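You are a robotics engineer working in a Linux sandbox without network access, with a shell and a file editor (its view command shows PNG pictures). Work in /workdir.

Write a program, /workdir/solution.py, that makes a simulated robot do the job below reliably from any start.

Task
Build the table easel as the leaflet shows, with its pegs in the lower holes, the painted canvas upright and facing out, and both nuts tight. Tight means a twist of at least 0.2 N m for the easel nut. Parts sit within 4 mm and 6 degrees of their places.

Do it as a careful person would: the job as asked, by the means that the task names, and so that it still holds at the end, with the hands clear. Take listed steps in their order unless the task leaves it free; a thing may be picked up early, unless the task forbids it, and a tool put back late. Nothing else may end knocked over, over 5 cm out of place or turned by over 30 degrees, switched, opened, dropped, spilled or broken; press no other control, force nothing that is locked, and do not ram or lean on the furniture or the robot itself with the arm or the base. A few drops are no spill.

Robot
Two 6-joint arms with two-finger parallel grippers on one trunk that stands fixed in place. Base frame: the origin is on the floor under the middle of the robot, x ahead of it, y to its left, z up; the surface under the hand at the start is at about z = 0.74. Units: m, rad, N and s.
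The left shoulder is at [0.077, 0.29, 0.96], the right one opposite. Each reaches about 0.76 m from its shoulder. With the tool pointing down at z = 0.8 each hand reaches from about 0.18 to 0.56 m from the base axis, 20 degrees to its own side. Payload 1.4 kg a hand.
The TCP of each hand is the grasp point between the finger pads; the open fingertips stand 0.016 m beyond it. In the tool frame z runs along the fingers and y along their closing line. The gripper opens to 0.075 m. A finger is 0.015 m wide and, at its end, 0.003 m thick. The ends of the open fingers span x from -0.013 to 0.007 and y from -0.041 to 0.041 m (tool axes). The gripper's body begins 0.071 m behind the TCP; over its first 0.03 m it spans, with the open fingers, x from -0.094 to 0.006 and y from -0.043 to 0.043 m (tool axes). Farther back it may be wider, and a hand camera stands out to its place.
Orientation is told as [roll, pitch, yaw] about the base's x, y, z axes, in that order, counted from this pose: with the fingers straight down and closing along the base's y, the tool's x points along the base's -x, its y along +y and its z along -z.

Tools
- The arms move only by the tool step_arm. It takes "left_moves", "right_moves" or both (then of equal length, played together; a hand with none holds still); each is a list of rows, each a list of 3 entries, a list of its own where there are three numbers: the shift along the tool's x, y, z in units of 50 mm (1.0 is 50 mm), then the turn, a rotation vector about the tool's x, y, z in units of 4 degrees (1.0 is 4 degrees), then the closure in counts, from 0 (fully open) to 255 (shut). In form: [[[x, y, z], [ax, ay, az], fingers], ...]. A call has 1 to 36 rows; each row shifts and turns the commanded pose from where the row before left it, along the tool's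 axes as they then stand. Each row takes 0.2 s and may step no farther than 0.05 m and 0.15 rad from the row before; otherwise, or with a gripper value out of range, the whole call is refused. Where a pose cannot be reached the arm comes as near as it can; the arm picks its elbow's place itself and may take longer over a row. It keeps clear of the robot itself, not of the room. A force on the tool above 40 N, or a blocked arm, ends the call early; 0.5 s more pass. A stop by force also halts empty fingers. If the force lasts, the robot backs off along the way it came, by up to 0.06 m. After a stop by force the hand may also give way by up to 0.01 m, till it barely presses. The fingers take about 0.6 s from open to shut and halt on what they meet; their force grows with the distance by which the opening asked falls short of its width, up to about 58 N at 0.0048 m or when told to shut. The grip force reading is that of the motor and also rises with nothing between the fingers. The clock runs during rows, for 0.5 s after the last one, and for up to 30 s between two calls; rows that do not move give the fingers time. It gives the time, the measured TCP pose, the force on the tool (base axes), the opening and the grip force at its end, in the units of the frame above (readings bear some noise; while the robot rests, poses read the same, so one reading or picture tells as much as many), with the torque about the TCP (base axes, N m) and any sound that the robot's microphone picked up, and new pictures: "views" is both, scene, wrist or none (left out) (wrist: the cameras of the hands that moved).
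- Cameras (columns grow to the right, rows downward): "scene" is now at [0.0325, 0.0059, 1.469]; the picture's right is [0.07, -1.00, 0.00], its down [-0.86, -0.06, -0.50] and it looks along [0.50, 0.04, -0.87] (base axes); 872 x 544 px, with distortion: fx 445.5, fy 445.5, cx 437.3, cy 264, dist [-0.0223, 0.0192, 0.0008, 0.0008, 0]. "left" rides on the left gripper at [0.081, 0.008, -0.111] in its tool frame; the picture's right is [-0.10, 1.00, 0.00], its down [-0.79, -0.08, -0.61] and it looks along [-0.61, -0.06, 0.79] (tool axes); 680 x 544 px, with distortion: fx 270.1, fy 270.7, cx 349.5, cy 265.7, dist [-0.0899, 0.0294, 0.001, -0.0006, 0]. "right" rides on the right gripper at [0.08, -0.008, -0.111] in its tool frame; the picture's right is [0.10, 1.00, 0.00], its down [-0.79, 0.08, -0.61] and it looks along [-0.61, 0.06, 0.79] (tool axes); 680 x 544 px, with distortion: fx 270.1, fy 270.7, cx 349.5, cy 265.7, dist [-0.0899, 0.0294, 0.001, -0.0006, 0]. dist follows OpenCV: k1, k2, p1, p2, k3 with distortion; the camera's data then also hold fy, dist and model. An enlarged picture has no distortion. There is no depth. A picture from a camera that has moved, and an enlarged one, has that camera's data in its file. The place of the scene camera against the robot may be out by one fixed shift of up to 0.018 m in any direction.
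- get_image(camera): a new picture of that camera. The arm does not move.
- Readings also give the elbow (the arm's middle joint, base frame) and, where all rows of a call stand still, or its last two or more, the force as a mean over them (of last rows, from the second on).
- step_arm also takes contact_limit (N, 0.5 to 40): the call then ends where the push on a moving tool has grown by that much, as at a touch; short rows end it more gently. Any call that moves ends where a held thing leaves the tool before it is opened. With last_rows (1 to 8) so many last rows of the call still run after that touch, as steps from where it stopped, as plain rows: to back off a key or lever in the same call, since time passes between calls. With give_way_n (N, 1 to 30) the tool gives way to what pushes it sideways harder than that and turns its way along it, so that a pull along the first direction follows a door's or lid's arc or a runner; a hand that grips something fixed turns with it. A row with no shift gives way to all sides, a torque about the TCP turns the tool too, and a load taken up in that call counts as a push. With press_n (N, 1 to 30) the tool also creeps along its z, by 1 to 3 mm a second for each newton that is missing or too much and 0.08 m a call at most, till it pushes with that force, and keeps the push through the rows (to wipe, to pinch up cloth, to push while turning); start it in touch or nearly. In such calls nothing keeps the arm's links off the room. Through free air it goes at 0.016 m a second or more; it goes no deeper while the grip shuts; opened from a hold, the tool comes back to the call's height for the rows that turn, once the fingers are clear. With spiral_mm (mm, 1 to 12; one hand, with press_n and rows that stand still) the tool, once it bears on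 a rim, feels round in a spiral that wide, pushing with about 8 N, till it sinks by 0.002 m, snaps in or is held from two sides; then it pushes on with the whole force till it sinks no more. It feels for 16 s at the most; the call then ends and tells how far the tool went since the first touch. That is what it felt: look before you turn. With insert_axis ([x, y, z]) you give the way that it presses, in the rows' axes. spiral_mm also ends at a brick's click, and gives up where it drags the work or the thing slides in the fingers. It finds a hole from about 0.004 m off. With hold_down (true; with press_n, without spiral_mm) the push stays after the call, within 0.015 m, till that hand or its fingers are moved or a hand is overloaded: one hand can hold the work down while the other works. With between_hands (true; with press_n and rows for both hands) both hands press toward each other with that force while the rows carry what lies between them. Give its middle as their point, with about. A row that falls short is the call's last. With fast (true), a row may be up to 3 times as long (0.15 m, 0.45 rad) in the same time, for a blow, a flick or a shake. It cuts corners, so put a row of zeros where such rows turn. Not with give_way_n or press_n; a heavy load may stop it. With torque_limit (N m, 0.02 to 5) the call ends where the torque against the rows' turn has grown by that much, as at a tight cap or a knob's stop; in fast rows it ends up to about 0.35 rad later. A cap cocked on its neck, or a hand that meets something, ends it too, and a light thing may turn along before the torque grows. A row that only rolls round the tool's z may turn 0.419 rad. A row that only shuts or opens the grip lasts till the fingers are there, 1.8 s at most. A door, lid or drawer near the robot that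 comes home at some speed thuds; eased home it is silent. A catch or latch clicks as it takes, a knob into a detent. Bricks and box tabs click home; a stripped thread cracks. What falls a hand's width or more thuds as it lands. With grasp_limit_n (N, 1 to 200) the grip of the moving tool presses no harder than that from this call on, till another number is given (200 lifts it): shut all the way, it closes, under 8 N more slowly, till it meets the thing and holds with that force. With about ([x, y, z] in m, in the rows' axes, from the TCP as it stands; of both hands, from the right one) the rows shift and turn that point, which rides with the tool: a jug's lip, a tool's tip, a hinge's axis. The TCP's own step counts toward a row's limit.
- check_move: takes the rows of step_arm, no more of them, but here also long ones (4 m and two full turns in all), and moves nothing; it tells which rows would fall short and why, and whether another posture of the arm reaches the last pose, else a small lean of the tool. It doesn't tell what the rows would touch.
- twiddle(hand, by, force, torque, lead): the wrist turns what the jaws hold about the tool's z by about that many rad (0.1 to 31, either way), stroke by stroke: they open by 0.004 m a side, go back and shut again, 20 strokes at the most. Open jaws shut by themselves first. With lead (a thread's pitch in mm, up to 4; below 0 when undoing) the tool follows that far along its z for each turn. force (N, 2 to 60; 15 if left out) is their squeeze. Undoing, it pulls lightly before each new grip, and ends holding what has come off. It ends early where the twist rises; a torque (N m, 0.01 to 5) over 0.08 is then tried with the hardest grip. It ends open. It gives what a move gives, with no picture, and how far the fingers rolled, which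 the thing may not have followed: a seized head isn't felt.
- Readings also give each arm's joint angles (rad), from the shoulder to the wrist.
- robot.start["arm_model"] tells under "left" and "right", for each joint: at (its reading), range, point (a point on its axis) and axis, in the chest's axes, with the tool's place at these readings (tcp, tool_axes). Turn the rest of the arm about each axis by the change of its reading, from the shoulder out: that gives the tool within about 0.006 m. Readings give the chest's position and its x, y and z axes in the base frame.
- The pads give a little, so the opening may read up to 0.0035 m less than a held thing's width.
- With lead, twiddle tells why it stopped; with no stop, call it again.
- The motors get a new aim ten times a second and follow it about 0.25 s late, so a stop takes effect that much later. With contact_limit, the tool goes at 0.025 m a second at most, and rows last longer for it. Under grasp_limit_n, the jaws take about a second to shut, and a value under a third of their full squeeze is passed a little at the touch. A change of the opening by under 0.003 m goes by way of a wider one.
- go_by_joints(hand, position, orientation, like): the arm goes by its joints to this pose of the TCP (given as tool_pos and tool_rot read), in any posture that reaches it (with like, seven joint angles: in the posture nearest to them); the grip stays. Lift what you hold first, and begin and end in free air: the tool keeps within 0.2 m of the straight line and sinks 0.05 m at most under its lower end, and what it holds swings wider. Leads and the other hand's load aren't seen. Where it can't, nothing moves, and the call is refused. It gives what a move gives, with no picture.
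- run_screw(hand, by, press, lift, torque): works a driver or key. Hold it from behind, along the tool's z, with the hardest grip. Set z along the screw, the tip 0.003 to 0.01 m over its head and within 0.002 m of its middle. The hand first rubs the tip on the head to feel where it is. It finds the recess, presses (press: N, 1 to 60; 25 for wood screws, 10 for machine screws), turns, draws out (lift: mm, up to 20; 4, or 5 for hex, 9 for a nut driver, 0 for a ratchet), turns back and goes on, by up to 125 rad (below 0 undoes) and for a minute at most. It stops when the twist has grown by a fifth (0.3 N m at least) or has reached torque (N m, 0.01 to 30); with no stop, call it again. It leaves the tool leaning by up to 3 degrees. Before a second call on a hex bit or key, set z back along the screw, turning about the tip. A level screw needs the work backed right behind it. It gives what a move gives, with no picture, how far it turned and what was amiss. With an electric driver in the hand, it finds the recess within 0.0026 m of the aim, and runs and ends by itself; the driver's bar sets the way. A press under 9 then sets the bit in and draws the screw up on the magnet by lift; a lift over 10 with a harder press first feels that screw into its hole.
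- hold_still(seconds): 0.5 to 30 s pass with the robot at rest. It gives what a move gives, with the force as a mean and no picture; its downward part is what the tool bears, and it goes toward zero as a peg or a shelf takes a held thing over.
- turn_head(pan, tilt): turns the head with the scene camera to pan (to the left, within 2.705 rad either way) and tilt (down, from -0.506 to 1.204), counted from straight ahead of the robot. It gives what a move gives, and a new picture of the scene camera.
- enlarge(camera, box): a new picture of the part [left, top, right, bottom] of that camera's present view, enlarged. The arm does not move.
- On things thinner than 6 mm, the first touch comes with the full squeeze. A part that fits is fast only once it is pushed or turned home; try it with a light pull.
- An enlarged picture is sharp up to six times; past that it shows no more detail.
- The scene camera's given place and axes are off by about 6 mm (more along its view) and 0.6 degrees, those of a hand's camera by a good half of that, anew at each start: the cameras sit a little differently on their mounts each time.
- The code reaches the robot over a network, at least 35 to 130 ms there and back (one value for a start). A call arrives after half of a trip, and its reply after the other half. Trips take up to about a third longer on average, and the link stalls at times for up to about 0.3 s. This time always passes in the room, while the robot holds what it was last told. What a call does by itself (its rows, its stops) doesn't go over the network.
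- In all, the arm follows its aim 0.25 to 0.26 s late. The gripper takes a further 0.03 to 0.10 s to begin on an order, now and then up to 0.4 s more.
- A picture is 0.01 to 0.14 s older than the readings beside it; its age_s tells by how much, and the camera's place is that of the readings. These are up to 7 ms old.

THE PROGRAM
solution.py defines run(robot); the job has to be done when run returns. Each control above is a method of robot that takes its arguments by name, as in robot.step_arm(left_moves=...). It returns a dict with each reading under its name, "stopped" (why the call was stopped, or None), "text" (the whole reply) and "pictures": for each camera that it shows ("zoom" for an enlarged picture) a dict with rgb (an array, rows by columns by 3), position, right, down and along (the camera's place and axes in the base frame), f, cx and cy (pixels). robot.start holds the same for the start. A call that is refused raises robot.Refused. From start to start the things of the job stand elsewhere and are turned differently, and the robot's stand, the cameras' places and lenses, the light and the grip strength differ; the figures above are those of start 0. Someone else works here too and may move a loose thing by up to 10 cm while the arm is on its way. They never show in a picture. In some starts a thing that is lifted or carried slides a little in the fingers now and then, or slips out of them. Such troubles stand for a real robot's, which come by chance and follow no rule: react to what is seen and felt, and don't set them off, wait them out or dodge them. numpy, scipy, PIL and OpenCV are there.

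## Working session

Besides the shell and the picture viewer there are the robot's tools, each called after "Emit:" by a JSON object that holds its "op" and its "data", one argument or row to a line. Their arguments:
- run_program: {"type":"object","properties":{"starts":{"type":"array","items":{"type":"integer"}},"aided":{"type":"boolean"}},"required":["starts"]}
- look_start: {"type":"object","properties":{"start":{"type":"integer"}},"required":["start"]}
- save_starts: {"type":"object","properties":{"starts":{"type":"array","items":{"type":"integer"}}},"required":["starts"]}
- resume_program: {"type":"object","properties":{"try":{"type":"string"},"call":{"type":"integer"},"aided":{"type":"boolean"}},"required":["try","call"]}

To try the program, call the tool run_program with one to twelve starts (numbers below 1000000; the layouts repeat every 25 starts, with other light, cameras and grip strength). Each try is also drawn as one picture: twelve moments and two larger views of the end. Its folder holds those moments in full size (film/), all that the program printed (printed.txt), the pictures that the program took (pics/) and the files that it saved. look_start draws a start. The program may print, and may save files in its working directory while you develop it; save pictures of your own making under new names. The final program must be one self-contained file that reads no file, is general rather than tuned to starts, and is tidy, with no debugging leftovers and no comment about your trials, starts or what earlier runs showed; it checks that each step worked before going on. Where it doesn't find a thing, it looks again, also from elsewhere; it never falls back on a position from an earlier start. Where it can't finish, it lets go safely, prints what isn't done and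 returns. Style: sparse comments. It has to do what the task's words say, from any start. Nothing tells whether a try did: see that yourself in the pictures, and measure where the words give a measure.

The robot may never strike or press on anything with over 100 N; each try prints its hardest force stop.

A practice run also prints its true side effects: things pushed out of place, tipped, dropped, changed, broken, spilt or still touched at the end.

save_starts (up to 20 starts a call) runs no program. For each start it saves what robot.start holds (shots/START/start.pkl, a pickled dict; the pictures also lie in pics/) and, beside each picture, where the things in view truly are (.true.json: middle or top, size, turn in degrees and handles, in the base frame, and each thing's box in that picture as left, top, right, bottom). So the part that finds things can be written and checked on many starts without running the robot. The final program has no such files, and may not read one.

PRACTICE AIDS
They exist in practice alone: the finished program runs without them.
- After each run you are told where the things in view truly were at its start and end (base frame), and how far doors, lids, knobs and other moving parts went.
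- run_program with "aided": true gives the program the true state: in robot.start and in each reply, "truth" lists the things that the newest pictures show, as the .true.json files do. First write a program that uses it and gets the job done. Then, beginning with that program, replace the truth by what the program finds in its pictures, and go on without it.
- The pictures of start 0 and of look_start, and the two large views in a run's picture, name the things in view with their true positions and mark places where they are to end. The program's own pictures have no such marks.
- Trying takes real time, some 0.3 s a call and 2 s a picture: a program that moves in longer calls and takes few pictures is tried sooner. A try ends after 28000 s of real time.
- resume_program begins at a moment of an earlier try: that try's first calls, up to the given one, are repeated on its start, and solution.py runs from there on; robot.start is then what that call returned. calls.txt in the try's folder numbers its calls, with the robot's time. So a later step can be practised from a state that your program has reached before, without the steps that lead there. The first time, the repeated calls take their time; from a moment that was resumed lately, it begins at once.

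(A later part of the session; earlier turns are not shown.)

```bash
cd /workdir/dev; cat bench.py plan.py
```

```text
from arm import *
from find import *

TRUNK = (SAME, Shape([(-200, 70, -130, 130, 700, 1600)]))


class Bench:
    """The robot, its cameras and what is known of the things on the table."""

    def __init__(self, robot):
        self.robot, self.belief = robot, Belief()
        self.things, self.fixtures, self.boards, self.head = [], [TRUNK], [], None
        self.arms = [Arm(self, name, robot.start) for name in ('left', 'right')]
        self.lenses = {name: {k: v for k, v in p.items() if k != 'rgb'} | {'size': np.array(p['rgb'].shape[1::-1])}
                       for name, p in robot.start['pictures'].items()}

    def call(self, control, **arguments):
        reply = getattr(self.robot, control)(**arguments)
        if 'left_tool_pos' in reply:
            for arm in self.arms:
                arm.take(reply)
        return reply

    def other(self, arm):
        return self.arms[arm is self.arms[0]]

    def add(self, kind, T, cov):
        self.things.append(self.belief.add(Frame(T, None, kind), cov))
        return self.things[-1]

    def shoot(self, arm=None, at=None, zoom=1.):
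        """A view from an arm's camera or the head's, enlarged around a point if there is one."""
        eye, name = (arm.camera, arm.name) if arm else (self.head, 'scene')
        if at is None:
            return View(self.call('get_image', camera=name)['pictures'][name], eye)
        x = apply(inv(eye.world), at)
        return View(self.enlarged(name, x[:2] / x[2], zoom), eye)

    def enlarged(self, name, slope, zoom):
        lens = self.lenses[name]
        r2, half = min(slope @ slope, 1.5), lens['size'] / zoom / 2
        u = slope * (1 + lens['dist'][0] * r2 + lens['dist'][1] * r2 * r2) * lens['f'] + (lens['cx'], lens['cy'])
        u = np.clip(u, half, lens['size'] - half)
        return self.call('enlarge', camera=name, box=[int(k) for k in np.r_[u - half, u + half]])['pictures']['zoom']

    def screens(self, but=()):
        return [t.solid for t in self.things if t not in but] + [(SAME, Balls(a.balls())) for a in self.arms]

    @staticmethod
    def blur(view, W, P, rough=False):
        """The error that a look at the points P leaves, however well the edges fit, for their frame W."""
        centre = P.mean(0)
        ray = centre - apply(inv(W), view.eye)
        floor = spread(0.08 + 0.3 * np.linalg.norm(ray), 0.12 + 0.004 / (0.001 + P.std(0).max())) + rough * spread(2, 0.4)
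        floor[:3, :3] += np.outer(ray, ray) * (0.002 + 0.00012 / (0.001 + P.std(0).max())) ** 2
        return adjoint(shift(*centre)) @ floor @ adjoint(shift(*centre)).T

    def sight(self, view, group, least=0.72, rough=False):
        """Fits things that move together to a view and, if they are seen there, learns from it."""
        root = group[0]
        W = root.world
        cov = self.belief.doubt(root, view.frame) + self.blur(view, W, root.shape.P, rough)
        fit = search(view, W, cov, [(inv(W) @ t.world, t.shape) for t in group], self.screens(group))
        fit.good = fit.count >= 14 and fit.quality > least and fit.cost < 22
        if fit.good:
            self.belief.measure(root, view.frame, inv(view.T) @ fit.W, fit.seen, self.blur(view, W, fit.trace.P, rough))
        self.trace(view, group, fit)
        return fit

    def ground(self, thing):
        """Takes in that a thing rests on what is under it."""
        balls, under = moved(thing.world, SKIN[thing.kind]), [t.solid for t in self.things if t is not thing]
        lifts = np.arange(0.012, -0.012, -0.0005)
        k = next((k for k, dz in enumerate(lifts) if clearance(balls + (0, 0, dz, 0), under) < -0.0007), 0)
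        if k:
            M = adjoint(inv(thing.world) @ shift(*thing.middle))
            self.belief.insist(thing, None, shift(z=lifts[k - 1]) @ thing.world, M @ spread((300, 300, 1), 300) @ M.T)

    def trace(self, view, group, fit):
        pass

    def showing(self, view, things):
        seen = [view.project(apply(t.world, SKIN[t.kind][:, :3])) for t in things]
        return [t for t, (u, z) in zip(things, seen) if (view.inside(u) & (z > 0.02)).mean() > 0.2]

    def survey_view(self):
        zoom = 1300 / self.lenses['scene']['f']
        return View(stitch([self.enlarged('scene', np.array([u, v]), zoom) for v in (-0.17, 0.2) for u in (-0.6, 0, 0.6)]), self.head)

    def chart(self, view, but=()):
        screens = self.screens(list(but) + self.boards)
        return Chart(view, TABLE + 0.016, screens, [b.solid for b in self.boards])

    def survey(self):
        """Finds the boards, what lies ready on them, the table's edge and the leaflet."""
        picture = self.call('turn_head', pan=0, tilt=0.95)['pictures']['scene']
        self.head = self.belief.add(Frame(camera_pose(picture)), spread(9, 0.5))
        view = self.survey_view()
        chart = Chart(view, TABLE + 0.006, self.screens(), [])
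        X = chart.place(np.indices(Chart.SIZE).transpose(1, 2, 0))
        on_table = np.cumsum(cv2.blur(chart.bare.astype(np.float32), (301, 3)) > 0.3, 0) > 0
        for kind, side in (('upright board', 1), ('canvas board', -1)):
            vote = (chart.board + 0.6 * chart.wood) * on_table
            spots = chart.oblongs(vote, SHAPES[kind].high[0] * 2, 0.3, np.radians(np.arange(-105, -74, 2.5)), 1, X[..., 1] * side > 0.05)
            board = self.add(kind, spots[0][1], spread((9, 9, 0.1), (0.02, 0.02, 2.5)))
            if not self.sight(view, [board], 0.55, True).good:
                raise Trouble('the %s is not to be seen' % kind)
            self.boards.append(board)
        lying = LYING @ pose(rz(np.pi)) @ mm(z=-116.5)
        ready = [('upright', 0, mm(0, y, 20) @ lying, spread((1.5, 0.3, 3), (0.2, 1, 0.5))) for y in (-125, -75)]
        ready += [('peg', 1, mm(x, -108.5, 12.5), spread((1, 2, 0.4), (1, 1, 2))) for x in (30, 85)]
        ready += [('canvas', 1, mm(0, 118, 6), spread((2, 1, 0.3), (1.5, 0.3, 0.7)))]
        for kind, k, T, cov in ready:
            thing = self.add(kind, SAME, 0)
            self.belief.put(thing, self.boards[k], T, cov)
            self.belief.attach(thing, None)
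        self.discover(view, ['rail', 'foot', 'foot', 'ledge', 'head', 'nut', 'nut'], on_table)
        for thing in self.things[2:7]:
            self.sight(view, [thing])
        chart = Chart(view, TABLE, self.screens(), [b.solid for b in self.boards])
        rows = cv2.blur((chart.bare & (chart.light > -0.3)).astype(np.float32), (1, 9))[:, 230:530] > 0.5
        self.edge = chart.place((np.percentile(rows.argmax(0), 35), 0))[0]
        clear = (chart.bare | ~chart.shown | (chart.red > 0.03) & (chart.red < 0.22) | (chart.yellow > 0.1) & (chart.red > 0))
        tape = (chart.red < -0.3) & (chart.yellow < -0.4) & (X[..., 1] < 0)
        self.clear = cv2.medianBlur(((clear | tape) & (X[..., 0] > self.edge)).astype(np.uint8), 15) > 0
        self.table = chart
        paper = chart.shown & (chart.yellow < -0.15) & (np.abs(chart.red + 0.1) < 0.12) & (chart.light > -0.1) & (X[..., 0] > 0.6)
        paper = X[cv2.erode((paper & (np.abs(X[..., 1]) < 0.35)).astype(np.uint8), np.ones((9, 9))) > 0] * 1000
        if len(paper):
            x = np.percentile(paper[:, 0], 0.1) - 12
            self.fixtures.append((SAME, Shape([(x, x + 200, paper[:, 1].min() - 15, paper[:, 1].max() + 15, 740, 1030)])))
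        self.table.view = None

    def discover(self, view, kinds, wanted=None, lost=()):
        """Looks for parts anywhere in a view. The lost ones are moved to where they are found, others are added."""
        chart = self.chart(view, lost)
        lost, found = list(lost), []
        for kind, fit in find_parts(chart, kinds, self.screens(lost + self.boards), wanted):
            thing = next((t for t in lost if t.kind == kind), None) or self.add(kind, SAME, 0)
            lost = [t for t in lost if t is not thing]
            M = adjoint(shift(*thing.shape.centre))
            ray = unit(fit.W[:3, 3] - view.eye) @ fit.W[:3, :3]
            cov = spread(2, (5, 2, 2) if kind in BARS else 8)
            cov[:3, :3] += np.outer(ray, ray) * 0.004 ** 2
            self.belief.put(thing, None, fit.W, M @ cov @ M.T)
            self.sight(view, [thing])
            found.append(thing)
        for thing in found:
            self.ground(thing)
        return found

    def all(self, kind):
        return [t for t in self.things if t.kind == kind]
import copy
from bench import *

PADDING = np.r_[np.tile((0.016 - FINGER[:, 2]) * 0.035, 2), np.full(len(PALM), 0.004)]
NEVER = math.inf


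class Grasp:
    """A tool pose T in a part's frame that has the point (mm) between the pads, depth mm along the fingers."""

    def __init__(self, point, close, down, tilt, width, cost=0., depth=16., spare=14.):
        R = np.array([np.cross(close, down), close, down]).T @ ry(math.radians(tilt))
        self.T = pose(R, np.array(point) / 1000 - R @ (-0.003, 0, depth / 1000))
        self.width, self.open, self.cost = width / 1000, (width + spare) / 1000, cost + (tilt / 60) ** 2
        self.final, self.skew = self, 0.

    def askew(self, pivot, turn, wider):
        """This grasp turned about a point (mm): a pinch that lines the part up with the pads once it is free."""
        other = copy.copy(self)
        other.skew = math.radians(np.linalg.norm(turn))
        other.T = mm(*pivot) @ pose(rot(np.radians(turn))) @ inv(mm(*pivot)) @ self.T
        other.open, other.cost = self.open + wider / 1000, self.cost + 3 * other.skew
        return other


def from_above(spots, close, width, low, tilts=(0, 15, 30, 40, 50, 60)):
    return [Grasp((x, y, low + 7 * abs(math.sin(math.radians(a)))), c * close, -EZ, a, width, cost)
            for x, y, cost in spots for c in (1, -1) for a in sorted({s * a for a in tilts for s in (1, -1)})]


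def both_sides(spots, y=0.):
    return list(dict.fromkeys((s * x, y, cost) for x, cost in spots for s in (1, -1)))


GRASPS = {
    'rail': from_above(both_sides([(0, 0), (28, 0.2), (88, 0.8)]), EY, 30, 4),
    'foot': from_above([(0, 30, 0), (0, -30, 0.8), (0, -52, 1.2), (0, 96, 0.6)], EX, 32, 4),
    'ledge': from_above(both_sides([(0, 0), (30, 0.2), (60, 0.5), (80, 0.7), (89, 0.8)], -9.4), EY, 46, 2.5),
    'head': from_above(both_sides([(0, 0), (25, 0.2), (50, 0.5), (74, 0.9)], -8), EY, 44, 2.5),
    'nut': [g for a in np.arange(0, 3.1, np.pi / 12) for g in from_above([(0, 0, 0)], rz(a) @ EY, 26, 3.5, (0, 12, 24, 36, 48))],
    'upright': [Grasp((0, 0, z), c * EX, d * EY, a, 18, abs(z - 95) / 100, 7) for z in (75, 95, 120, 145) for c in (1, -1) for d in (1, -1)
                for a in range(-40, 41, 10)],
    'peg': from_above([(0, -10, 0), (0, -13, 0.2)], EX, 13, -4.5, (25, 35, 45)),
    'canvas': [Grasp((x, 0, 114), c * EY, -EZ, a, 14, abs(x) / 100, 8, 10) for x in (-84, -30, -15, 0, 15, 30, 84) for c in (1, -1)
               for a in range(-70, 71, 10)],
}
PINCHES = {g: [g.askew((0, 0, 117), b * EX, 8 + b * 0.35) for b in (8, 16, 24, 32, 38, 44, 50)] for g in GRASPS['canvas']}


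class Room:
    """What an arm has to keep clear of: solids and, if given, the other arm's balls."""

    def __init__(self, arm, solids, other=None):
        self.arm, self.solids, self.other = arm, list(solids), other

    def gap(self, q, opening, load=None, limit=0.04):
        """The least distance of the arm, and of the balls that it carries, from the room and from itself."""
        T, hand = self.arm.pose(q), hand_balls(opening)
        hand[:, 3] += PADDING
        hand = moved(T, hand if load is None else np.vstack([hand, load]))
        links = moved(self.arm.base.T, link_balls(self.arm.side, q)) + (0, 0, 0, 0.006)
        balls = np.vstack([hand, links])
        least = ball_gap(hand, links[:12], clearance(balls, self.solids, limit))
        return least if self.other is None else ball_gap(balls, self.other, least + 0.008) - 0.008

    def cost(self, T, opening, load=None, least=0.0012):
        """How awkward a tool pose is."""
        q = self.arm.solve(T, 0.035)
        if q is None:
            return NEVER
        gap = self.gap(q, opening, load, 0.004)
        if gap < least:
            return NEVER
        margin = min((q - LOW).min(), (HIGH - q).min(), (q[2] + 1.33) * 0.4)
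        return 0.04 / margin + max(0, 0.003 - gap) * 300

    def way_out(self, T, opening, load=None, far=0.045, ways=None):
        """A pose that the tool can back off to in a straight line, or None."""
        for way in ways or (unit(EZ - T[:3, 2]), EZ, -T[:3, 2], unit(0.4 * EZ - T[:3, 2] * (1, 1, 0))):
            if all(self.cost(shift(*way * far * k) @ T, opening, load, least) < NEVER for k, least in ((1, 0.0035), (0.6, 0.001), (0.3, 0.001))):
                return shift(*way * far) @ T
        return None

    def route(self, start, goal, opening, load=None):
        """Joint angles that lead from start to goal with room to spare, or None."""
        ends = [(q, self.gap(q, opening, load)) for q in (start, goal)]

        def spare(q):
            need = min([0.028] + [g - max(0.001, 0.3 * g) + 0.12 * np.abs(q - end) @ LEVER for end, g in ends])
            return self.gap(q, opening, load, 0.07) - need

        def free(a, b):
            length, at = np.abs(b - a) @ LEVER, 0.
            while at < length:
                room = spare(a + (b - a) * at / length)
                if room < 0:
                    return False
                at += max(room, 0.004) + 0.004
            return True

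        if free(start, goal):
            return [start, goal]
        rng = np.random.default_rng(0)
        trees = [[(start, None)], [(goal, None)]]
        low, high = np.maximum(LOW + 0.1, (-1.7, -0.9, -1.2, -2.6, -9, -9)), np.minimum(HIGH - 0.1, (1.7, 1.2, 9, 9, 9, 9))
        for k in range(500):
            grown, other = trees[k % 2], trees[1 - k % 2]
            aim = grown[rng.integers(len(grown))][0] + rng.normal(0, 0.25, 6) + (0, -0.25, 0, 0, 0, 0) if k % 6 < 4 else rng.uniform(low, high)
            aim = np.clip(aim, np.minimum(low, grown[0][0]), np.maximum(high, grown[0][0]))
            near = min(grown, key=lambda n: np.abs(n[0] - aim) @ LEVER)
            aim = near[0] + (aim - near[0]) * min(1, 0.3 / (np.abs(aim - near[0]) @ LEVER + 1e-9))
            if spare(aim) < 0 or not free(near[0], aim):
                continue
            grown.append((aim, near))
            meet = min(other, key=lambda n: np.abs(n[0] - aim) @ LEVER)
            if free(aim, meet[0]):
                halves = [[], []]
                for half, node in ((halves[k % 2], grown[-1]), (halves[1 - k % 2], meet)):
                    while node:
                        half.append(node[0])
                        node = node[1]
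                return self.shortened(halves[0][::-1] + halves[1], free)
        return None

    @staticmethod
    def shortened(path, free):
        for _ in range(3):
            dense = [q for a, b in zip(path, path[1:]) for q in (a, (2 * a + b) / 3, (a + 2 * b) / 3)] + path[-1:]
            path, k = dense[:1], 0
            while k < len(dense) - 1:
                k = next((j for j in range(len(dense) - 1, k + 1, -1) if free(dense[k], dense[j])), k + 1)
                path.append(dense[k])
            path = path[::-1]
        return path[::-1]


def carried(kind, T):
    """The balls of a part that the tool holds at T in the part's frame."""
    return moved(inv(T), SKIN[kind])


FEET = [mm(x, -60.8) for x in (60, -60)]
FLOOR = SOCKET @ mm(z=4.6)
MIDDLE = mm(0, -60.8) @ FLOOR
HALF_TURN = pose(rz(np.pi))


class Slot:
    """A part's place T in the easel's frame, the slots that it goes on, and the shifts (mm, own axes) by which it comes there.

    The part meets them at its point key, mouth mm before it is home."""

    def __init__(self, kind, T, shifts, on=(), key=(0, 0, 0), mouth=0., span=0.1, turns=(SAME,)):
        self.kind, self.T, self.shifts, self.on, self.turns, self.part = kind, T, [mm(*s) for s in shifts], on, turns, None
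        self.key, self.mouth, self.span = mm(*key) @ pose(rx(np.pi / 2 * (kind == 'peg'))), mouth / 1000, span

    def cost(self, room, easel, T, opening):
        """How awkward it is to put the part in with the tool at T in its frame."""
        W = easel @ self.T
        if any(room.arm.solve(W @ s @ T, 0.035) is None for s in self.shifts + [SAME]):
            return NEVER
        room = Room(room.arm, room.solids + [(W, SHAPES[self.kind])], room.other)
        cost = room.cost(W @ T, opening)
        if cost == NEVER or room.way_out(W @ T, opening, far=0.03) is None:
            return NEVER
        room.solids.pop()
        return max([cost] + [room.cost(W @ s @ T, opening - 0.008) for s in self.shifts])


def easel_slots():
    either, rolls = (SAME, HALF_TURN), [pose(ry(a)) for a in np.radians(np.arange(-75, 76, 15))]
    rail = Slot('rail', SAME, [(0, 0, 30)], turns=either)
    feet = [Slot('foot', T, [(0, 0, 36), (0, 0, 18)], [rail], (0, 60.8, 9), 9, 0.11) for T in FEET]
    uprights = [Slot('upright', f.T @ FLOOR, [(0, 0, 48), (0, 0, 25)], [f], (0, 0, 0), 27.7, 0.1, either) for f in feet]
    pegs = [Slot('peg', u.T @ mm(0, -6, 62), [(0, -32, 0), (0, -14, 0)], [u], (0, 12, 0), 13, 0.07, rolls) for u in uprights]
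    ledge = Slot('ledge', MIDDLE @ mm(z=68.5), [(0, 0, z) for z in (178, 150, 120, 90, 60, 30)], uprights, (0, 0, 0), 143.8, 0.17)
    canvas = Slot('canvas', MIDDLE @ mm(0, -13, 81.1), [(0, -16, 24), (0, -6, 12)], [ledge], (0, 0, 0), 8, 0.2)
    head = Slot('head', MIDDLE @ mm(z=212.3), [(0, 0, 40), (0, 0, 18)], uprights, (0, 0, 0), 20.7, 0.16)
    nuts = [Slot('nut', u.T @ mm(z=224.8), [(0, 0, 24)], [u], (0, 0, 0), 8.2, 0.07) for u in uprights]
    return [rail, *feet, *uprights, *pegs, ledge, canvas, head, *nuts]


SITE = Shape([(-118, 118, -143, 68, 0, 60)])
RESTING = {'head': mm(z=2.6) @ pose(rx(-0.2)), 'peg': mm(z=6.5), 'upright': mm(z=6) @ LYING}


class Planner(Bench):
    """Chooses the easel's site, grasps, and places to put things down."""

    def __init__(self, robot):
        super().__init__(robot)
        self.slots, self.site = easel_slots(), None

    @property
    def easel(self):
        return self.slots[0].part.world if self.slots[0].part else self.site

    def solids(self, but=()):
        return [t.solid for t in self.things if t not in but] + self.fixtures

    def room(self, arm, but=()):
        return Room(arm, self.solids(list(but) + [arm.held]), self.other(arm).balls())

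    def loose(self, kind=None):
        built = [s.part for s in self.slots] + self.boards
        return [t for t in self.things if t not in built and kind in (None, t.kind)]

    def built_before(self, slot, easel):
        solids = [(easel @ s.T, SHAPES[s.kind]) for s in self.slots[:self.slots.index(slot)]]
        return solids + [t.solid for t in self.boards + self.loose('canvas') * (slot.kind != 'canvas')] + self.fixtures

    def endings(self, slot, easel):
        """The cost of putting a slot's part in, for each arm and grasp that can."""
        found = {}
        for arm in self.arms:
            room = Room(arm, self.built_before(slot, easel))
            for grasp in GRASPS[slot.kind]:
                cost = min(slot.cost(room, easel, turn @ grasp.T, grasp.open - 0.004) for turn in slot.turns)
                if cost < NEVER:
                    found[arm, grasp] = cost + grasp.cost
        return found

    def holds(self, kind, W, pairs, but=(), enough=999):
        """The cost of taking a part from W, or of putting it there, for those of the arms and grasps that can."""
        found, around = {}, self.solids(but)
        for arm, final in pairs:
            for grasp in [final] + PINCHES.get(final, []):
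                T = W @ grasp.T
                if T[2, 2] > -0.2 or arm.solve(T, 0.035) is None:
                    continue
                room = Room(arm, around + [(W, SHAPES[kind])])
                cost = room.cost(T, grasp.open)
                if cost < NEVER and room.way_out(T, grasp.open) is not None and self.lift(Room(arm, around), kind, W, grasp) is not None:
                    found[arm, grasp] = cost + grasp.cost - final.cost
            if len(found) >= enough:
                break
        return found

    @staticmethod
    def lift(room, kind, W, grasp):
        """Where the tool can go with a part that it has gripped at W, or None."""
        T = W @ grasp.T
        if kind == 'canvas':
            return next((up for up in [shift(z=0.042) @ T] if room.cost(up, grasp.width) < NEVER), None)
        for way in (EZ, unit(2 * EZ - T[:3, 2] * (1, 1, 0)), unit(EZ - 2 * T[:3, 2] * (1, 1, 0))):
            if all(room.cost(shift(*way * far) @ T, grasp.width, carried(kind, grasp.T), least) < NEVER
                   for far, least in ((0.035, 0.003), (0.018, -0.002))):
                return shift(*way * 0.035) @ T
        return None

    def places(self, part):
        """Poses at which a part would lie flat and free, outside the site."""
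        shape, chart = part.shape, self.table
        X = chart.place(np.indices(Chart.SIZE).transpose(1, 2, 0))

        def cover(T, points):
            mask = np.zeros(Chart.SIZE, np.uint8)
            hull = cv2.convexHull(((apply(T, points)[:, :2] - Chart.LOW) / Chart.CELL)[:, ::-1].astype(np.int32))
            return cv2.fillConvexPoly(mask, hull, 1) > 0

        taken = cover(self.easel, SITE.points)
        for thing in self.things:
            for hull in thing.shape.hulls[thing in self.boards:] if thing is not part else ():
                taken |= cover(thing.world, hull)
        on_boards = [cover(b.world, b.shape.points) for b in self.boards]
        levels = [(TABLE, self.clear & ~on_boards[0] & ~on_boards[1] & (X[..., 0] > self.edge + 0.012))]
        levels += [(TABLE + 0.006, on) for on in on_boards]
        rest = RESTING.get(part.kind, SAME)
        rest = shift(*-apply(rest, shape.centre) * (1, 1, 0)) @ rest
        outline = apply(rest, SKIN[part.kind][::3, :3])
        grid = np.stack(np.meshgrid(np.arange(0.24, 0.63, 0.015), np.arange(-0.58, 0.5, 0.015), [0]), -1).reshape(-1, 3)
        apart, found = cv2.distanceTransform((~taken).astype(np.uint8), cv2.DIST_L2, 3) * Chart.CELL, []
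        for z, level in levels:
            inside = cv2.distanceTransform(level.astype(np.uint8), cv2.DIST_L2, 3) * Chart.CELL
            spots = grid[np.minimum(inside, apart)[chart.cells(grid)] > 0.016]
            for yaw in np.radians(np.arange(0, 1 if part.kind == 'nut' else 360, 15)) if len(spots) else ():
                at = chart.cells(spots[:, None] + outline @ rz(yaw).T)
                room = np.minimum(inside[at].min(1) + 0.004, apart[at].min(1))
                found += [(r, pose(rz(yaw), p + z * EZ) @ rest) for p, r in zip(spots, room) if r > 0.01]
        return found

    def stopover(self, part, starts, endings):
        """The best place to put a part down, with the arm and grasp that take it there, or None."""
        places, rng = self.places(part), np.random.default_rng(1)
        firsts = sorted(starts, key=lambda k: starts[k] + k[1].cost)
        seconds = sorted(endings, key=endings.get)
        best, count = (NEVER, None), 0
        for k in np.argsort([rng.random() - 15 * min(room, 0.03) for room, _ in places])[:700]:
            room, W = places[k]
            if not any(arm.solve(W @ grasp.T) is not None for arm, grasp in firsts[:40]):
                continue
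            onward = self.holds(part.kind, W, seconds[:40], [part], 3)
            there = self.holds(part.kind, W, firsts[:40], [part], 3) if onward else {}
            for pair, cost in there.items():
                cost += starts[pair] + pair[1].cost + min(c + endings[k] for k, c in onward.items()) + 1.5 / len(onward) + 0.008 / room
                cost += np.linalg.norm(W[:3, 3] - part.world[:3, 3])
                best = min(best, (cost, (*pair, W)), key=lambda b: b[0])
            count += bool(there)
            if count >= 12:
                break
        return best[1]

    def pairs(self, kind):
        return [(arm, grasp) for arm in self.arms for grasp in GRASPS[kind]]

    def blockers(self, easel):
        return [t for t in self.loose() if clearance(moved(t.world, SKIN[t.kind]) + (0, 0, 0.01, 0), [(easel, SITE)]) < 0]
```

```bash
cd /workdir/dev; cat handle.py job.py
```

```text
from plan import *


class Moved(Trouble):
    pass


class Handler(Planner):
    """Looks at parts, takes them and puts them down."""

    unsure = False

    def note(self, *words):
        pass

    def load(self, arm):
        return moved(arm.held.T, SKIN[arm.held.kind]) if arm.held else None

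    def go(self, arm, q, opening=None):
        """Takes an arm to joint angles, clear of everything."""
        route = self.room(arm).route(arm.q, q, arm.opening if opening is None else max(opening, arm.opening), self.load(arm))
        if route is None:
            raise Trouble('there is no way for the %s arm' % arm.name)
        arm.travel(route, None if opening is None else closure(opening))

    def parking(self, arm):
        return pose(rz(1.2 * arm.side) @ DOWN, (0.13, 0.56 * arm.side, 0.98))

    def park(self, arm):
        if gap(arm.T, self.parking(arm))[0] > 0.05:
            self.go(arm, arm.solve(self.parking(arm), -1))

    def glance(self, arm, first=None):
        """Looks through a hand's camera at all that it shows, and gives the fits."""
        view, fits = self.shoot(arm), {}
        for thing in sorted(self.showing(view, self.things), key=lambda t: (t is first, -t.shape.radius)):
            fit = fits[thing] = self.sight(view, [thing], 0.6 if thing in self.boards else 0.72, thing in self.boards)
            if fit.count > 40 and fit.quality < 0.4 and thing in self.loose():
                self.unsure = True
        return fits

    def lens(self, arm):
        return self.lenses[arm.name if arm else 'scene']

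    def zoom(self, arm, T, at, span):
        return float(np.clip(self.lens(arm)['size'][1] * apply(inv(T), at)[2] / self.lens(arm)['f'] / span, 1.05, 6))

    def look(self, arm, groups, at, span):
        """An enlarged look at a point, span wide, through a hand's camera or the head's."""
        view = self.shoot(arm, at, self.zoom(arm, (arm.camera if arm else self.head).world, at, span))
        return [self.sight(view, group) for group in groups]

    def prospect(self, arm, parts, K, span, q=None):
        """The doubt that a look would leave about each part, in the axes of the pose K; with q, from those joint angles."""
        T = self.head.world if arm is None else arm.camera.world if q is None else arm.pose(q) @ arm.camera.T
        view = Outlook(self.lens(arm), Frame(T), K[:3, 3], self.zoom(arm, T, K[:3, 3], span))
        bodies = [(SAME, Balls(a.balls(q if a is arm else None))) for a in self.arms]
        doubts = []
        for part in parts:
            t = Trace(view, K, [part.solid], [o.solid for o in self.things if o is not part] + bodies, 14.)
            if len(t) < 10:
                doubts.append(spread(50, 30))
                continue
            J = t.rates(t.n)
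            doubts.append(np.linalg.inv(J.T @ J / max(1., len(t) / 30.) ** 0.5 + np.linalg.inv(spread(50, 30))) + self.blur(view, K, t.P))
        return doubts

    def vantage(self, arm, parts, K, span, weights, room):
        """Joint angles from which a hand's camera best shows how the parts lie to each other, beside the other cameras."""
        known = sum(np.linalg.inv(sum(self.prospect(eye, parts, K, span))) for eye in (self.other(arm), None))
        rng, best = np.random.default_rng(2), (math.sqrt(weights @ np.diag(np.linalg.inv(known))), None)
        before, count = best[0], 0
        heading = math.atan2(K[1, 3] - 0.3 * arm.side, K[0, 3] - 0.06)
        for _ in range(700):
            yaw, pitch, swing, roll = rng.uniform((-0.5, -1.4, -1.2, -1.9), (0.5, 0, 1.2, 1.9))
            R = rz(heading + yaw) @ ry(pitch) @ rx(swing) @ rz(roll) @ DOWN
            subject = apply(arm.camera.T, unit(rng.uniform((-0.8, -0.75, 1), (0.8, 0.1, 1))) * rng.uniform(0.12, 0.26))
            q = arm.solve(pose(R, K[:3, 3] - R @ subject), 0.1)
            if q is None or room.gap(q, WIDEST) < 0.025:
                continue
            doubt = np.linalg.inv(known + np.linalg.inv(sum(self.prospect(arm, parts, K, span, q))))
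            best = min(best, (math.sqrt(weights @ np.diag(doubt)) + 1e-4 * np.abs(q - arm.q) @ LEVER, q), key=lambda b: b[0])
            count += 1
            if count == 45:
                break
        self.note('vantage', before * 1000, best[0] * 1000, count)
        return best[1] if before > 0.0004 and best[0] < 0.8 * before else None

    def watch(self, eyes, parts, K, span):
        """Looks at parts around the pose K through those of the cameras that show them, and gives the ones seen."""
        seen = set()
        for eye in eyes:
            shown = [p for p, d in zip(parts, self.prospect(eye, parts, K, span)) if d[0, 0] < 0.04 ** 2]
            if len(shown) > 1 or (shown and eye and shown[0] is eye.held):
                seen |= {p for p, fit in zip(shown, self.look(eye, [[p] for p in shown], K[:3, 3], span)) if fit.good}
        return seen

    def review(self):
        """Looks over the whole table and finds the parts that have moved."""
        for arm in self.arms:
            self.park(arm)
        view, lost = self.survey_view(), []
        for thing in self.loose():
            if thing.parent is None:
                self.belief.loosen(thing, spread(1.5, 1), thing.world @ shift(*thing.shape.centre))
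                fit = self.sight(view, [thing])
                if not fit.good and fit.count > 25:
                    lost.append(thing)
        found = self.discover(view, [t.kind for t in lost], lost=lost) if lost else []
        self.note('review', [t.kind for t in lost], [t.middle for t in found])
        self.unsure = False

    def calibrate(self, arm):
        """Learns an arm's errors from looks at the things on its side."""
        board = self.boards[arm.side < 0].world[:3, 3]
        for x, y, z, yaw, pitch, roll in ((-0.06, 0, 0.93, 0, 15, 0), (-0.08, -0.07, 0.88, -65, 10, 15), (-0.09, -0.14, 0.9, 20, 30, -20)):
            R = ry(-math.radians(pitch)) @ rx(math.radians(roll) * arm.side) @ rz(math.radians(yaw) * arm.side) @ DOWN
            for up in (0, 0.03, 0.06):
                q = arm.solve(pose(R, (min(board[0], 0.48) + x, board[1] + y * arm.side, z + up)))
                if q is not None and self.room(arm).gap(q, WIDEST) > 0.03:
                    self.go(arm, q)
                    self.glance(arm)
                    break

    def take(self, arm, part, grasp):
        """Grips a part after a close look at it, and lifts it."""
        above = self.room(arm).way_out(part.world @ grasp.T, grasp.open)
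        if above is None:
            self.park(self.other(arm))
            above = self.room(arm).way_out(part.world @ grasp.T, grasp.open)
        if above is None:
            raise Moved('the %s is not to be reached' % part.kind)
        self.go(arm, arm.solve(above), grasp.open + 0.008)
        self.belief.loosen(part, spread(1, 0.7), part.world @ shift(*part.shape.centre))
        fits = self.glance(arm, part)
        if part not in fits or not fits[part].good or self.unsure:
            raise Moved('a part is not where it was')
        self.look(arm, [[part]], (part.world @ grasp.T)[:3, 3], min(0.16, 4 * part.shape.radius))
        room, goal = self.room(arm), part.world @ grasp.T
        rise = next((z for z in np.arange(0, 0.004, 0.0005) if room.cost(shift(z=z) @ goal, grasp.open) < NEVER), None)
        above = None if rise is None else room.way_out(shift(z=rise) @ goal, grasp.open)
        if above is None:
            raise Moved('the %s lies otherwise than it seemed' % part.kind)
        goal = shift(z=rise) @ goal
        near = blend(goal, above, 0.45)
        arm.follow(arm.steps(near), True, closure(grasp.open))
        arm.settle(near, (2, 1.5, 2), 1.2, 3)
        arm.line(goal, 0.04)
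        self.note('take', part.kind, arm.settle(goal, (1.2, 1.5, 1.2), 1.2, 3))
        arm.grip(0, 9 if grasp.skew else 45)
        self.note('width', arm.opening, grasp.width)
        if not -0.005 < arm.opening - grasp.width < 0.003 + 0.025 * grasp.skew:
            arm.grip(grasp.open)
            arm.line(above)
            raise Moved('the fingers missed the %s' % part.kind)
        up = self.lift(self.room(arm, [part]), part.kind, part.world, grasp)
        up = shift(z=0.03) @ arm.T if up is None else up @ inv(part.world @ grasp.T) @ arm.T
        arm.held, arm.width = part, grasp.width - 0.001
        self.belief.attach(part, arm.tool)
        arm.line(up, 0.04)
        if grasp.skew:
            arm.grip(0, 45)
            self.note('width', arm.opening, grasp.width)
            part.T = inv(grasp.final.T) @ grasp.T @ part.T
        self.held_flat(arm, grasp)
        self.look(arm, [[part]], arm.T[:3, 3], min(0.2, 4 * part.shape.radius))

    def held_flat(self, arm, grasp):
        """Takes in that the pads have drawn the part in between them."""
        M, loose = adjoint(grasp.final.T), 1 + 8 * grasp.skew
        self.belief.loosen(arm.held, spread((0.7 * loose, 3, 0.7 * loose), (4, 1.5 * loose, 4)), arm.T)
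        self.belief.insist(arm.held, arm.tool, inv(grasp.final.T), M @ spread((300, 0.4 * loose, 300), (0.8 * loose, 300, 0.8 * loose)) @ M.T)

    def let_go(self, arm, spare=0.012):
        """Opens the fingers and backs off."""
        part = arm.held
        self.belief.attach(part, None)
        self.belief.loosen(part, spread(1, 1), arm.T)
        arm.held, opening = None, arm.width + 0.002 + spare
        arm.grip(opening)
        room = self.room(arm)
        away = room.way_out(arm.T, opening)
        if away is None:
            away = room.way_out(arm.T, opening, far=0.03)
        arm.line(arm.T @ shift(z=-0.03) if away is None else away)

    def put_down(self, arm, W):
        """Lays the held part at W, where it rests on the table or a board."""
        part = arm.held
        grasp = Grasp((0, 0, 0), EY, -EZ, 0, arm.width * 1000)
        grasp.T = inv(part.T)
        above = self.lift(self.room(arm), part.kind, W, grasp)
        if above is None:
            raise Trouble('the %s cannot be put there' % part.kind)
        self.go(arm, arm.solve(above))
        self.glance(arm, part)
        near = shift(z=0.008) @ W @ inv(part.T)
        arm.line(near)
        arm.settle(near, 2, 0.8, 3, part.T)
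        arm.line(shift(z=-0.0015) @ W @ inv(part.T), 0.03, False)
        self.note('down', offset(W, part.world))
        self.let_go(arm)
        self.glance(arm, part)
        self.ground(part)
from handle import *


PLAYS = {'foot': adjoint(mm(0, 60.8)) @ spread((0.3, 0.3, 0.1), (0.1, 0.1, 1)) @ adjoint(mm(0, 60.8)).T,
         'upright': spread(0.6, (1.3, 1.3, 1.5)), 'peg': spread(1, (3, 0.1, 3)), 'ledge': spread(1, 2), 'canvas': spread(3, 2),
         'head': spread(2, 2), 'nut': spread(2, 2)}
TRIES = 0.0005 * np.array([(0, 0), (0, 0), (1, 1), (0, 0), (-1, -1), (1, -1), (0, 0), (-1, 1), (2, 0), (-2, 0), (0, 2), (0, -2)])


class Job(Handler):
    """Builds the easel, slot by slot."""

    def prepare(self):
        for arm in self.arms:
            T = self.parking(arm)
            self.call('go_by_joints', hand=arm.name, position=T[:3, 3].tolist(), orientation=euler_of(T))
            arm.command = ik(arm.side, T)
        self.survey()
        self.mark('surveyed')
        for arm in self.arms:
            self.calibrate(arm)
            self.park(arm)
        middle = (self.boards[0].world[1, 3] - 0.13 + self.boards[1].world[1, 3] + 0.12) / 2
        self.site = pose(rz(math.radians(12)), (max(0.4, self.edge + 0.115), middle + 0.035, TABLE))
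        self.mark('prepared')

    def mark(self, name):
        pass

    def slot_for(self, part):
        return next(s for s in self.slots if s.kind == part.kind and s.part is None)

    def shift_aside(self, part, endings):
        starts = self.holds(part.kind, part.world, self.pairs(part.kind), [part])
        found = self.stopover(part, starts, endings)
        if found is None:
            raise Trouble('there is no place to put the %s down' % part.kind)
        arm, grasp, W = found
        self.note('aside', part.kind, arm.name, W[:3, 3], yaw_of(W))
        self.park(self.other(arm))
        self.take(arm, part, grasp)
        self.put_down(arm, W)
        self.mark('aside')

    def fetch(self, slot):
        """Brings a part for the slot into a hand, in a grasp that can put it in."""
        endings = self.endings(slot, self.easel)
        for _ in range(4):
            choices = [(cost + endings[arm, grasp.final], part, arm, grasp) for part in self.loose(slot.kind)
                       for (arm, grasp), cost in self.holds(part.kind, part.world, endings, [part]).items()]
            if choices:
                cost, part, arm, grasp = min(choices, key=lambda c: c[0])
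                self.note('fetch', part.kind, arm.name, cost, len(choices), grasp.T[:3, 3], grasp.T[:3, 2])
                self.park(self.other(arm))
                self.take(arm, part, grasp)
                return arm
            self.shift_aside(self.loose(slot.kind)[0], endings)
        raise Trouble('no grasp was found for the %s' % slot.kind)

    def turned(self, arm, slot):
        """The best of the turns in which the held part can go into its slot."""
        room = Room(arm, self.built_before(slot, self.easel))
        cost, k = min((slot.cost(room, self.easel, turn @ inv(arm.held.T), arm.width + 0.01), k) for k, turn in enumerate(slot.turns))
        self.note('turn', k, cost)
        self.belief.turn(arm.held, inv(slot.turns[k]))

    def lay_rail(self, arm, slot):
        part = arm.held
        self.put_down(arm, self.site)
        slot.part = part
        self.belief.insist(part, None, pose(rz(yaw_of(part.world)), (*part.world[:2, 3], TABLE)), spread((300, 300, 0.2), (0.1, 0.1, 300)))

    def guide(self, slot, base=None, tilt=0.):
        """How the held part is led in: by its key, or tilted, by its hole for one of two bases."""
        self.slot, self.base, self.tilt = slot, base, pose(ry(tilt))
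        self.key = slot.key if base is None else shift((inv(slot.T) @ base.T)[0, 3]) @ slot.key

    def aim(self, out=0., aside=(0, 0)):
        """The pose for the key on the parts that it goes on, drawn out by some way."""
        slot = self.slot
        K = slot.T @ self.key @ shift(z=out)
        if len(slot.on) == 1:
            return slot.on[0].part.world @ inv(slot.on[0].T) @ K @ shift(*aside)
        ends = {s: s.part.world @ shift(z=(inv(s.T) @ K)[2, 3]) for s in slot.on}
        a, b = ends.values()
        x = unit(a[:3, 3] - b[:3, 3])
        y = unit(np.cross(a[:3, 2] + b[:3, 2], x))
        return pose(np.array([x, y, np.cross(x, y)]).T, ends.get(self.base, (a + b) / 2)[:3, 3]) @ shift(*aside)

    def tool_at(self, arm, out=0., aside=(0, 0)):
        return self.aim(out, aside) @ self.tilt @ inv(arm.held.T @ self.key)

    def miss(self, arm):
        """How the held part's key lies to its way in: aside, still to go, and turned."""
        K = arm.held.world @ self.key @ inv(self.tilt)
        out = offset(self.aim(), K)[2]
        return offset(self.aim(out), K) + np.r_[0, 0, out, 0, 0, 0]

    def shaken(self, size=1.):
        """Takes in that the easel may have slid on the table, and its uprights rocked in their sockets."""
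        self.belief.loosen(self.slots[0].part, spread((size, size, 0), (0, 0, 0.6 * size)))
        for slot in self.slots:
            if slot.part and slot.kind == 'upright':
                self.belief.loosen(slot.part, spread(0.05, np.array([0.25, 0.4, 0.3]) * min(size, 1)), slot.part.world @ mm(z=14))

    def observers(self, arm, out):
        """The cameras that are to watch a part go in; the other hand comes to help where its view adds much."""
        other = self.other(arm)
        swept = [arm.balls(arm.solve(T, -1)) for T in (arm.T, self.tool_at(arm, out), self.tool_at(arm, out / 2), self.tool_at(arm))]
        weights = np.array([1, 1, 0.2, 0.02 ** 2, 0.02 ** 2, 0.02 ** 2])
        q = self.vantage(other, [arm.held] + [s.part for s in self.slot.on], self.aim(out), self.slot.span, weights,
                         Room(other, self.solids(), np.vstack(swept)))
        if q is None or self.room(other).route(other.q, q, WIDEST) is None:
            return [arm, None]
        self.go(other, q, WIDEST)
        self.glance(other)
        return [arm, None, other]

    def inspect(self, arm, out):
        """Looks at the held part and the parts that it goes on."""
        slot = self.slot
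        parts = [arm.held] + [s.part for s in slot.on]
        middle = self.aim(out) @ inv(self.key) @ slot.key @ shift(z=min(0, slot.mouth - out) * (out > slot.mouth))
        seen = self.watch(self.eyes, parts, middle, slot.span)
        self.note('seen', self.miss(arm), len(seen))
        if len(seen) < len(parts):
            raise Trouble('the %s and its place are not both to be seen' % slot.kind)
        return self.miss(arm)

    def align(self, arm, out, within=1.):
        """Looks and corrects till the held part is on its way in, some way out."""
        for _ in range(4):
            miss = self.inspect(arm, out)
            if np.abs(miss[:2]).max() * 1000 < within and np.abs(miss[3:]).max() < 0.02:
                return
            arm.settle(self.tool_at(arm, out), (within / 2, within / 2, 1.5), 0.5, 2, arm.held.T @ self.key)

    def shove(self, arm, out, force, wiggle=0.):
        """Moves the held part along its way in and pushes, rocking it by wiggle degrees; gives how far it still has to go."""
        key, goal, start = arm.held.T @ self.key, self.aim(out) @ self.tilt, self.miss(arm)[2]
        poses = [self.aim(z) @ self.tilt for z in np.linspace(start, out, int(abs(start - out) / 0.005) + 2)[1:]] + [goal] * 2
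        if wiggle:
            sway = [math.radians(wiggle) * np.array([math.cos(t), math.sin(t), 0.6 * math.sin(1.5 * t)]) for t in np.arange(10) * 1.2]
            poses += [goal @ pose(rot(v)) for v in sway] + [goal] * 2
        arm.push([K @ inv(key) for K in poses], -force * goal[:3, 2], key[:3, 3])
        self.note('shove', out * 1000, force, wiggle, self.miss(arm), arm.force)
        return self.miss(arm)[2]

    def enter(self, arm, depth=0.0055, above=0.003):
        """Tries the part at the mouth, a little elsewhere each time, till it goes in."""
        mouth, level = self.slot.mouth, self.slot.kind == 'peg'
        for k, aside in enumerate(TRIES):
            arm.line(self.tool_at(arm, mouth + above, aside), 0.03, False)
            if k % 3 == 0:
                self.shaken(0.5 * (k > 0))
                self.align(arm, mouth + above)
            self.note('settle', arm.settle(self.tool_at(arm, mouth + above, aside), (0.4, 0.4, 1.5), 0.5, 4, arm.held.T @ self.key))
            arm.line(self.tool_at(arm, mouth - depth, aside), 0.015, False)
            self.note('peck', self.miss(arm))
            if self.miss(arm)[2] > mouth - 0.0035:
                self.shove(arm, mouth - depth, 1.2, 0.7)
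            if level:
                self.shaken(1.5)
                self.inspect(arm, mouth)
            if self.miss(arm)[2] < mouth - 0.003:
                return
        raise Trouble('the %s does not go in' % self.slot.kind)

    def home(self, arm, force):
        """Pushes a part that has entered all the way in."""
        left = self.shove(arm, 0, min(1, force / 2))
        for share, wiggle in ((0.5, 0), (1, 1), (1, 2)):
            if left > 0.0012:
                left = self.shove(arm, 0, share * force, wiggle)
        if left > 0.003:
            raise Trouble('the %s does not go home' % self.slot.kind)

    def present(self, arm, slot):
        """Carries the held part to just before its slot, and sets the cameras on it."""
        self.guide(slot)
        self.go(arm, arm.solve(self.aim() @ inv(slot.key) @ slot.shifts[0] @ inv(arm.held.T), 0))
        self.shaken()
        self.glance(arm, arm.held)
        self.eyes = self.observers(arm, slot.mouth + 0.003)
        self.mark('over ' + slot.kind)

    def release(self, arm, slot):
        """Lets go of a part in its slot and checks that it stays there."""
        part, parent = arm.held, slot.on[0] if slot.kind in ('upright', 'peg') else self.slots[0]
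        self.shove(arm, 0, 0)
        self.let_go(arm, 0.008)
        self.shaken()
        self.belief.attach(part, parent.part)
        if slot.kind == 'upright':
            part.T = part.T @ mm(z=14) @ pose(rx(-0.018)) @ mm(z=-14)
        self.glance(arm, part)
        place = self.aim() @ inv(self.key)
        self.note('placed', offset(place, part.world))
        slot.part = part
        self.belief.insist(part, parent.part, inv(parent.part.world) @ place, PLAYS[slot.kind])

    def lay_foot(self, arm, slot):
        self.enter(arm)
        self.home(arm, 4)

    lay_upright = lay_foot

    def lay_peg(self, arm, slot):
        self.enter(arm)
        for _ in range(3):
            self.shove(arm, -0.001, 0.5)
            self.shaken(1.5)
            if self.inspect(arm, slot.mouth)[2] < 0.001:
                return
        raise Trouble('the peg does not go home')

    def lay_ledge(self, arm, slot):
        """Tilted a little, it takes the upright far from the hand first, and then leads that one along."""
        hand = inv(arm.held.T)[0, 3]
        far, near = sorted(slot.on, key=lambda s: s.T[0, 3] * hand)
        for base in (far, near):
            self.guide(slot, base, math.copysign(0.075, far.T[0, 3]))
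            self.enter(arm, above=0.003 if base is far else 0.002)
        self.guide(slot)
        self.home(arm, 2.5)

    lay_head = lay_ledge

    def lay_canvas(self, arm, slot):
        arm.line(self.tool_at(arm, 0.013, (0, -0.004)))
        self.inspect(arm, 0.013)
        arm.settle(self.tool_at(arm, 0.013, (0, -0.003)), (1.5, 1, 1.5), 0.7, 3, arm.held.T)
        arm.line(self.tool_at(arm, 0.003, (0, -0.002)), 0.02, False)
        self.home(arm, 2)

    def fill(self, slot):
        while slot.kind == 'rail' and not any(a.held for a in self.arms):
            blockers = [t for t in self.blockers(self.site) if t.kind != 'rail']
            if not blockers:
                break
            self.shift_aside(blockers[0], self.endings(self.slot_for(blockers[0]), self.site))
        arm = next((a for a in self.arms if a.held), None)
        if arm is None:
            arm = self.fetch(slot)
            self.turned(arm, slot)
            self.mark('holds ' + slot.kind)
        if slot.on and getattr(self, 'slot', None) is not slot:
            self.present(arm, slot)
        getattr(self, 'lay_' + slot.kind)(arm, slot)
        if slot.on:
            self.release(arm, slot)
        self.mark('done ' + slot.kind)

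    def build(self):
        if self.site is None:
            self.prepare()
        for slot in self.slots:
            while slot.part is None:
                try:
                    if self.unsure and not any(a.held for a in self.arms):
                        self.review()
                    self.fill(slot)
                except Moved as trouble:
                    self.note('moved', trouble)
                    self.tries = getattr(self, 'tries', 0) + 1
                    if self.tries > 4:
                        raise
                    self.review()
```

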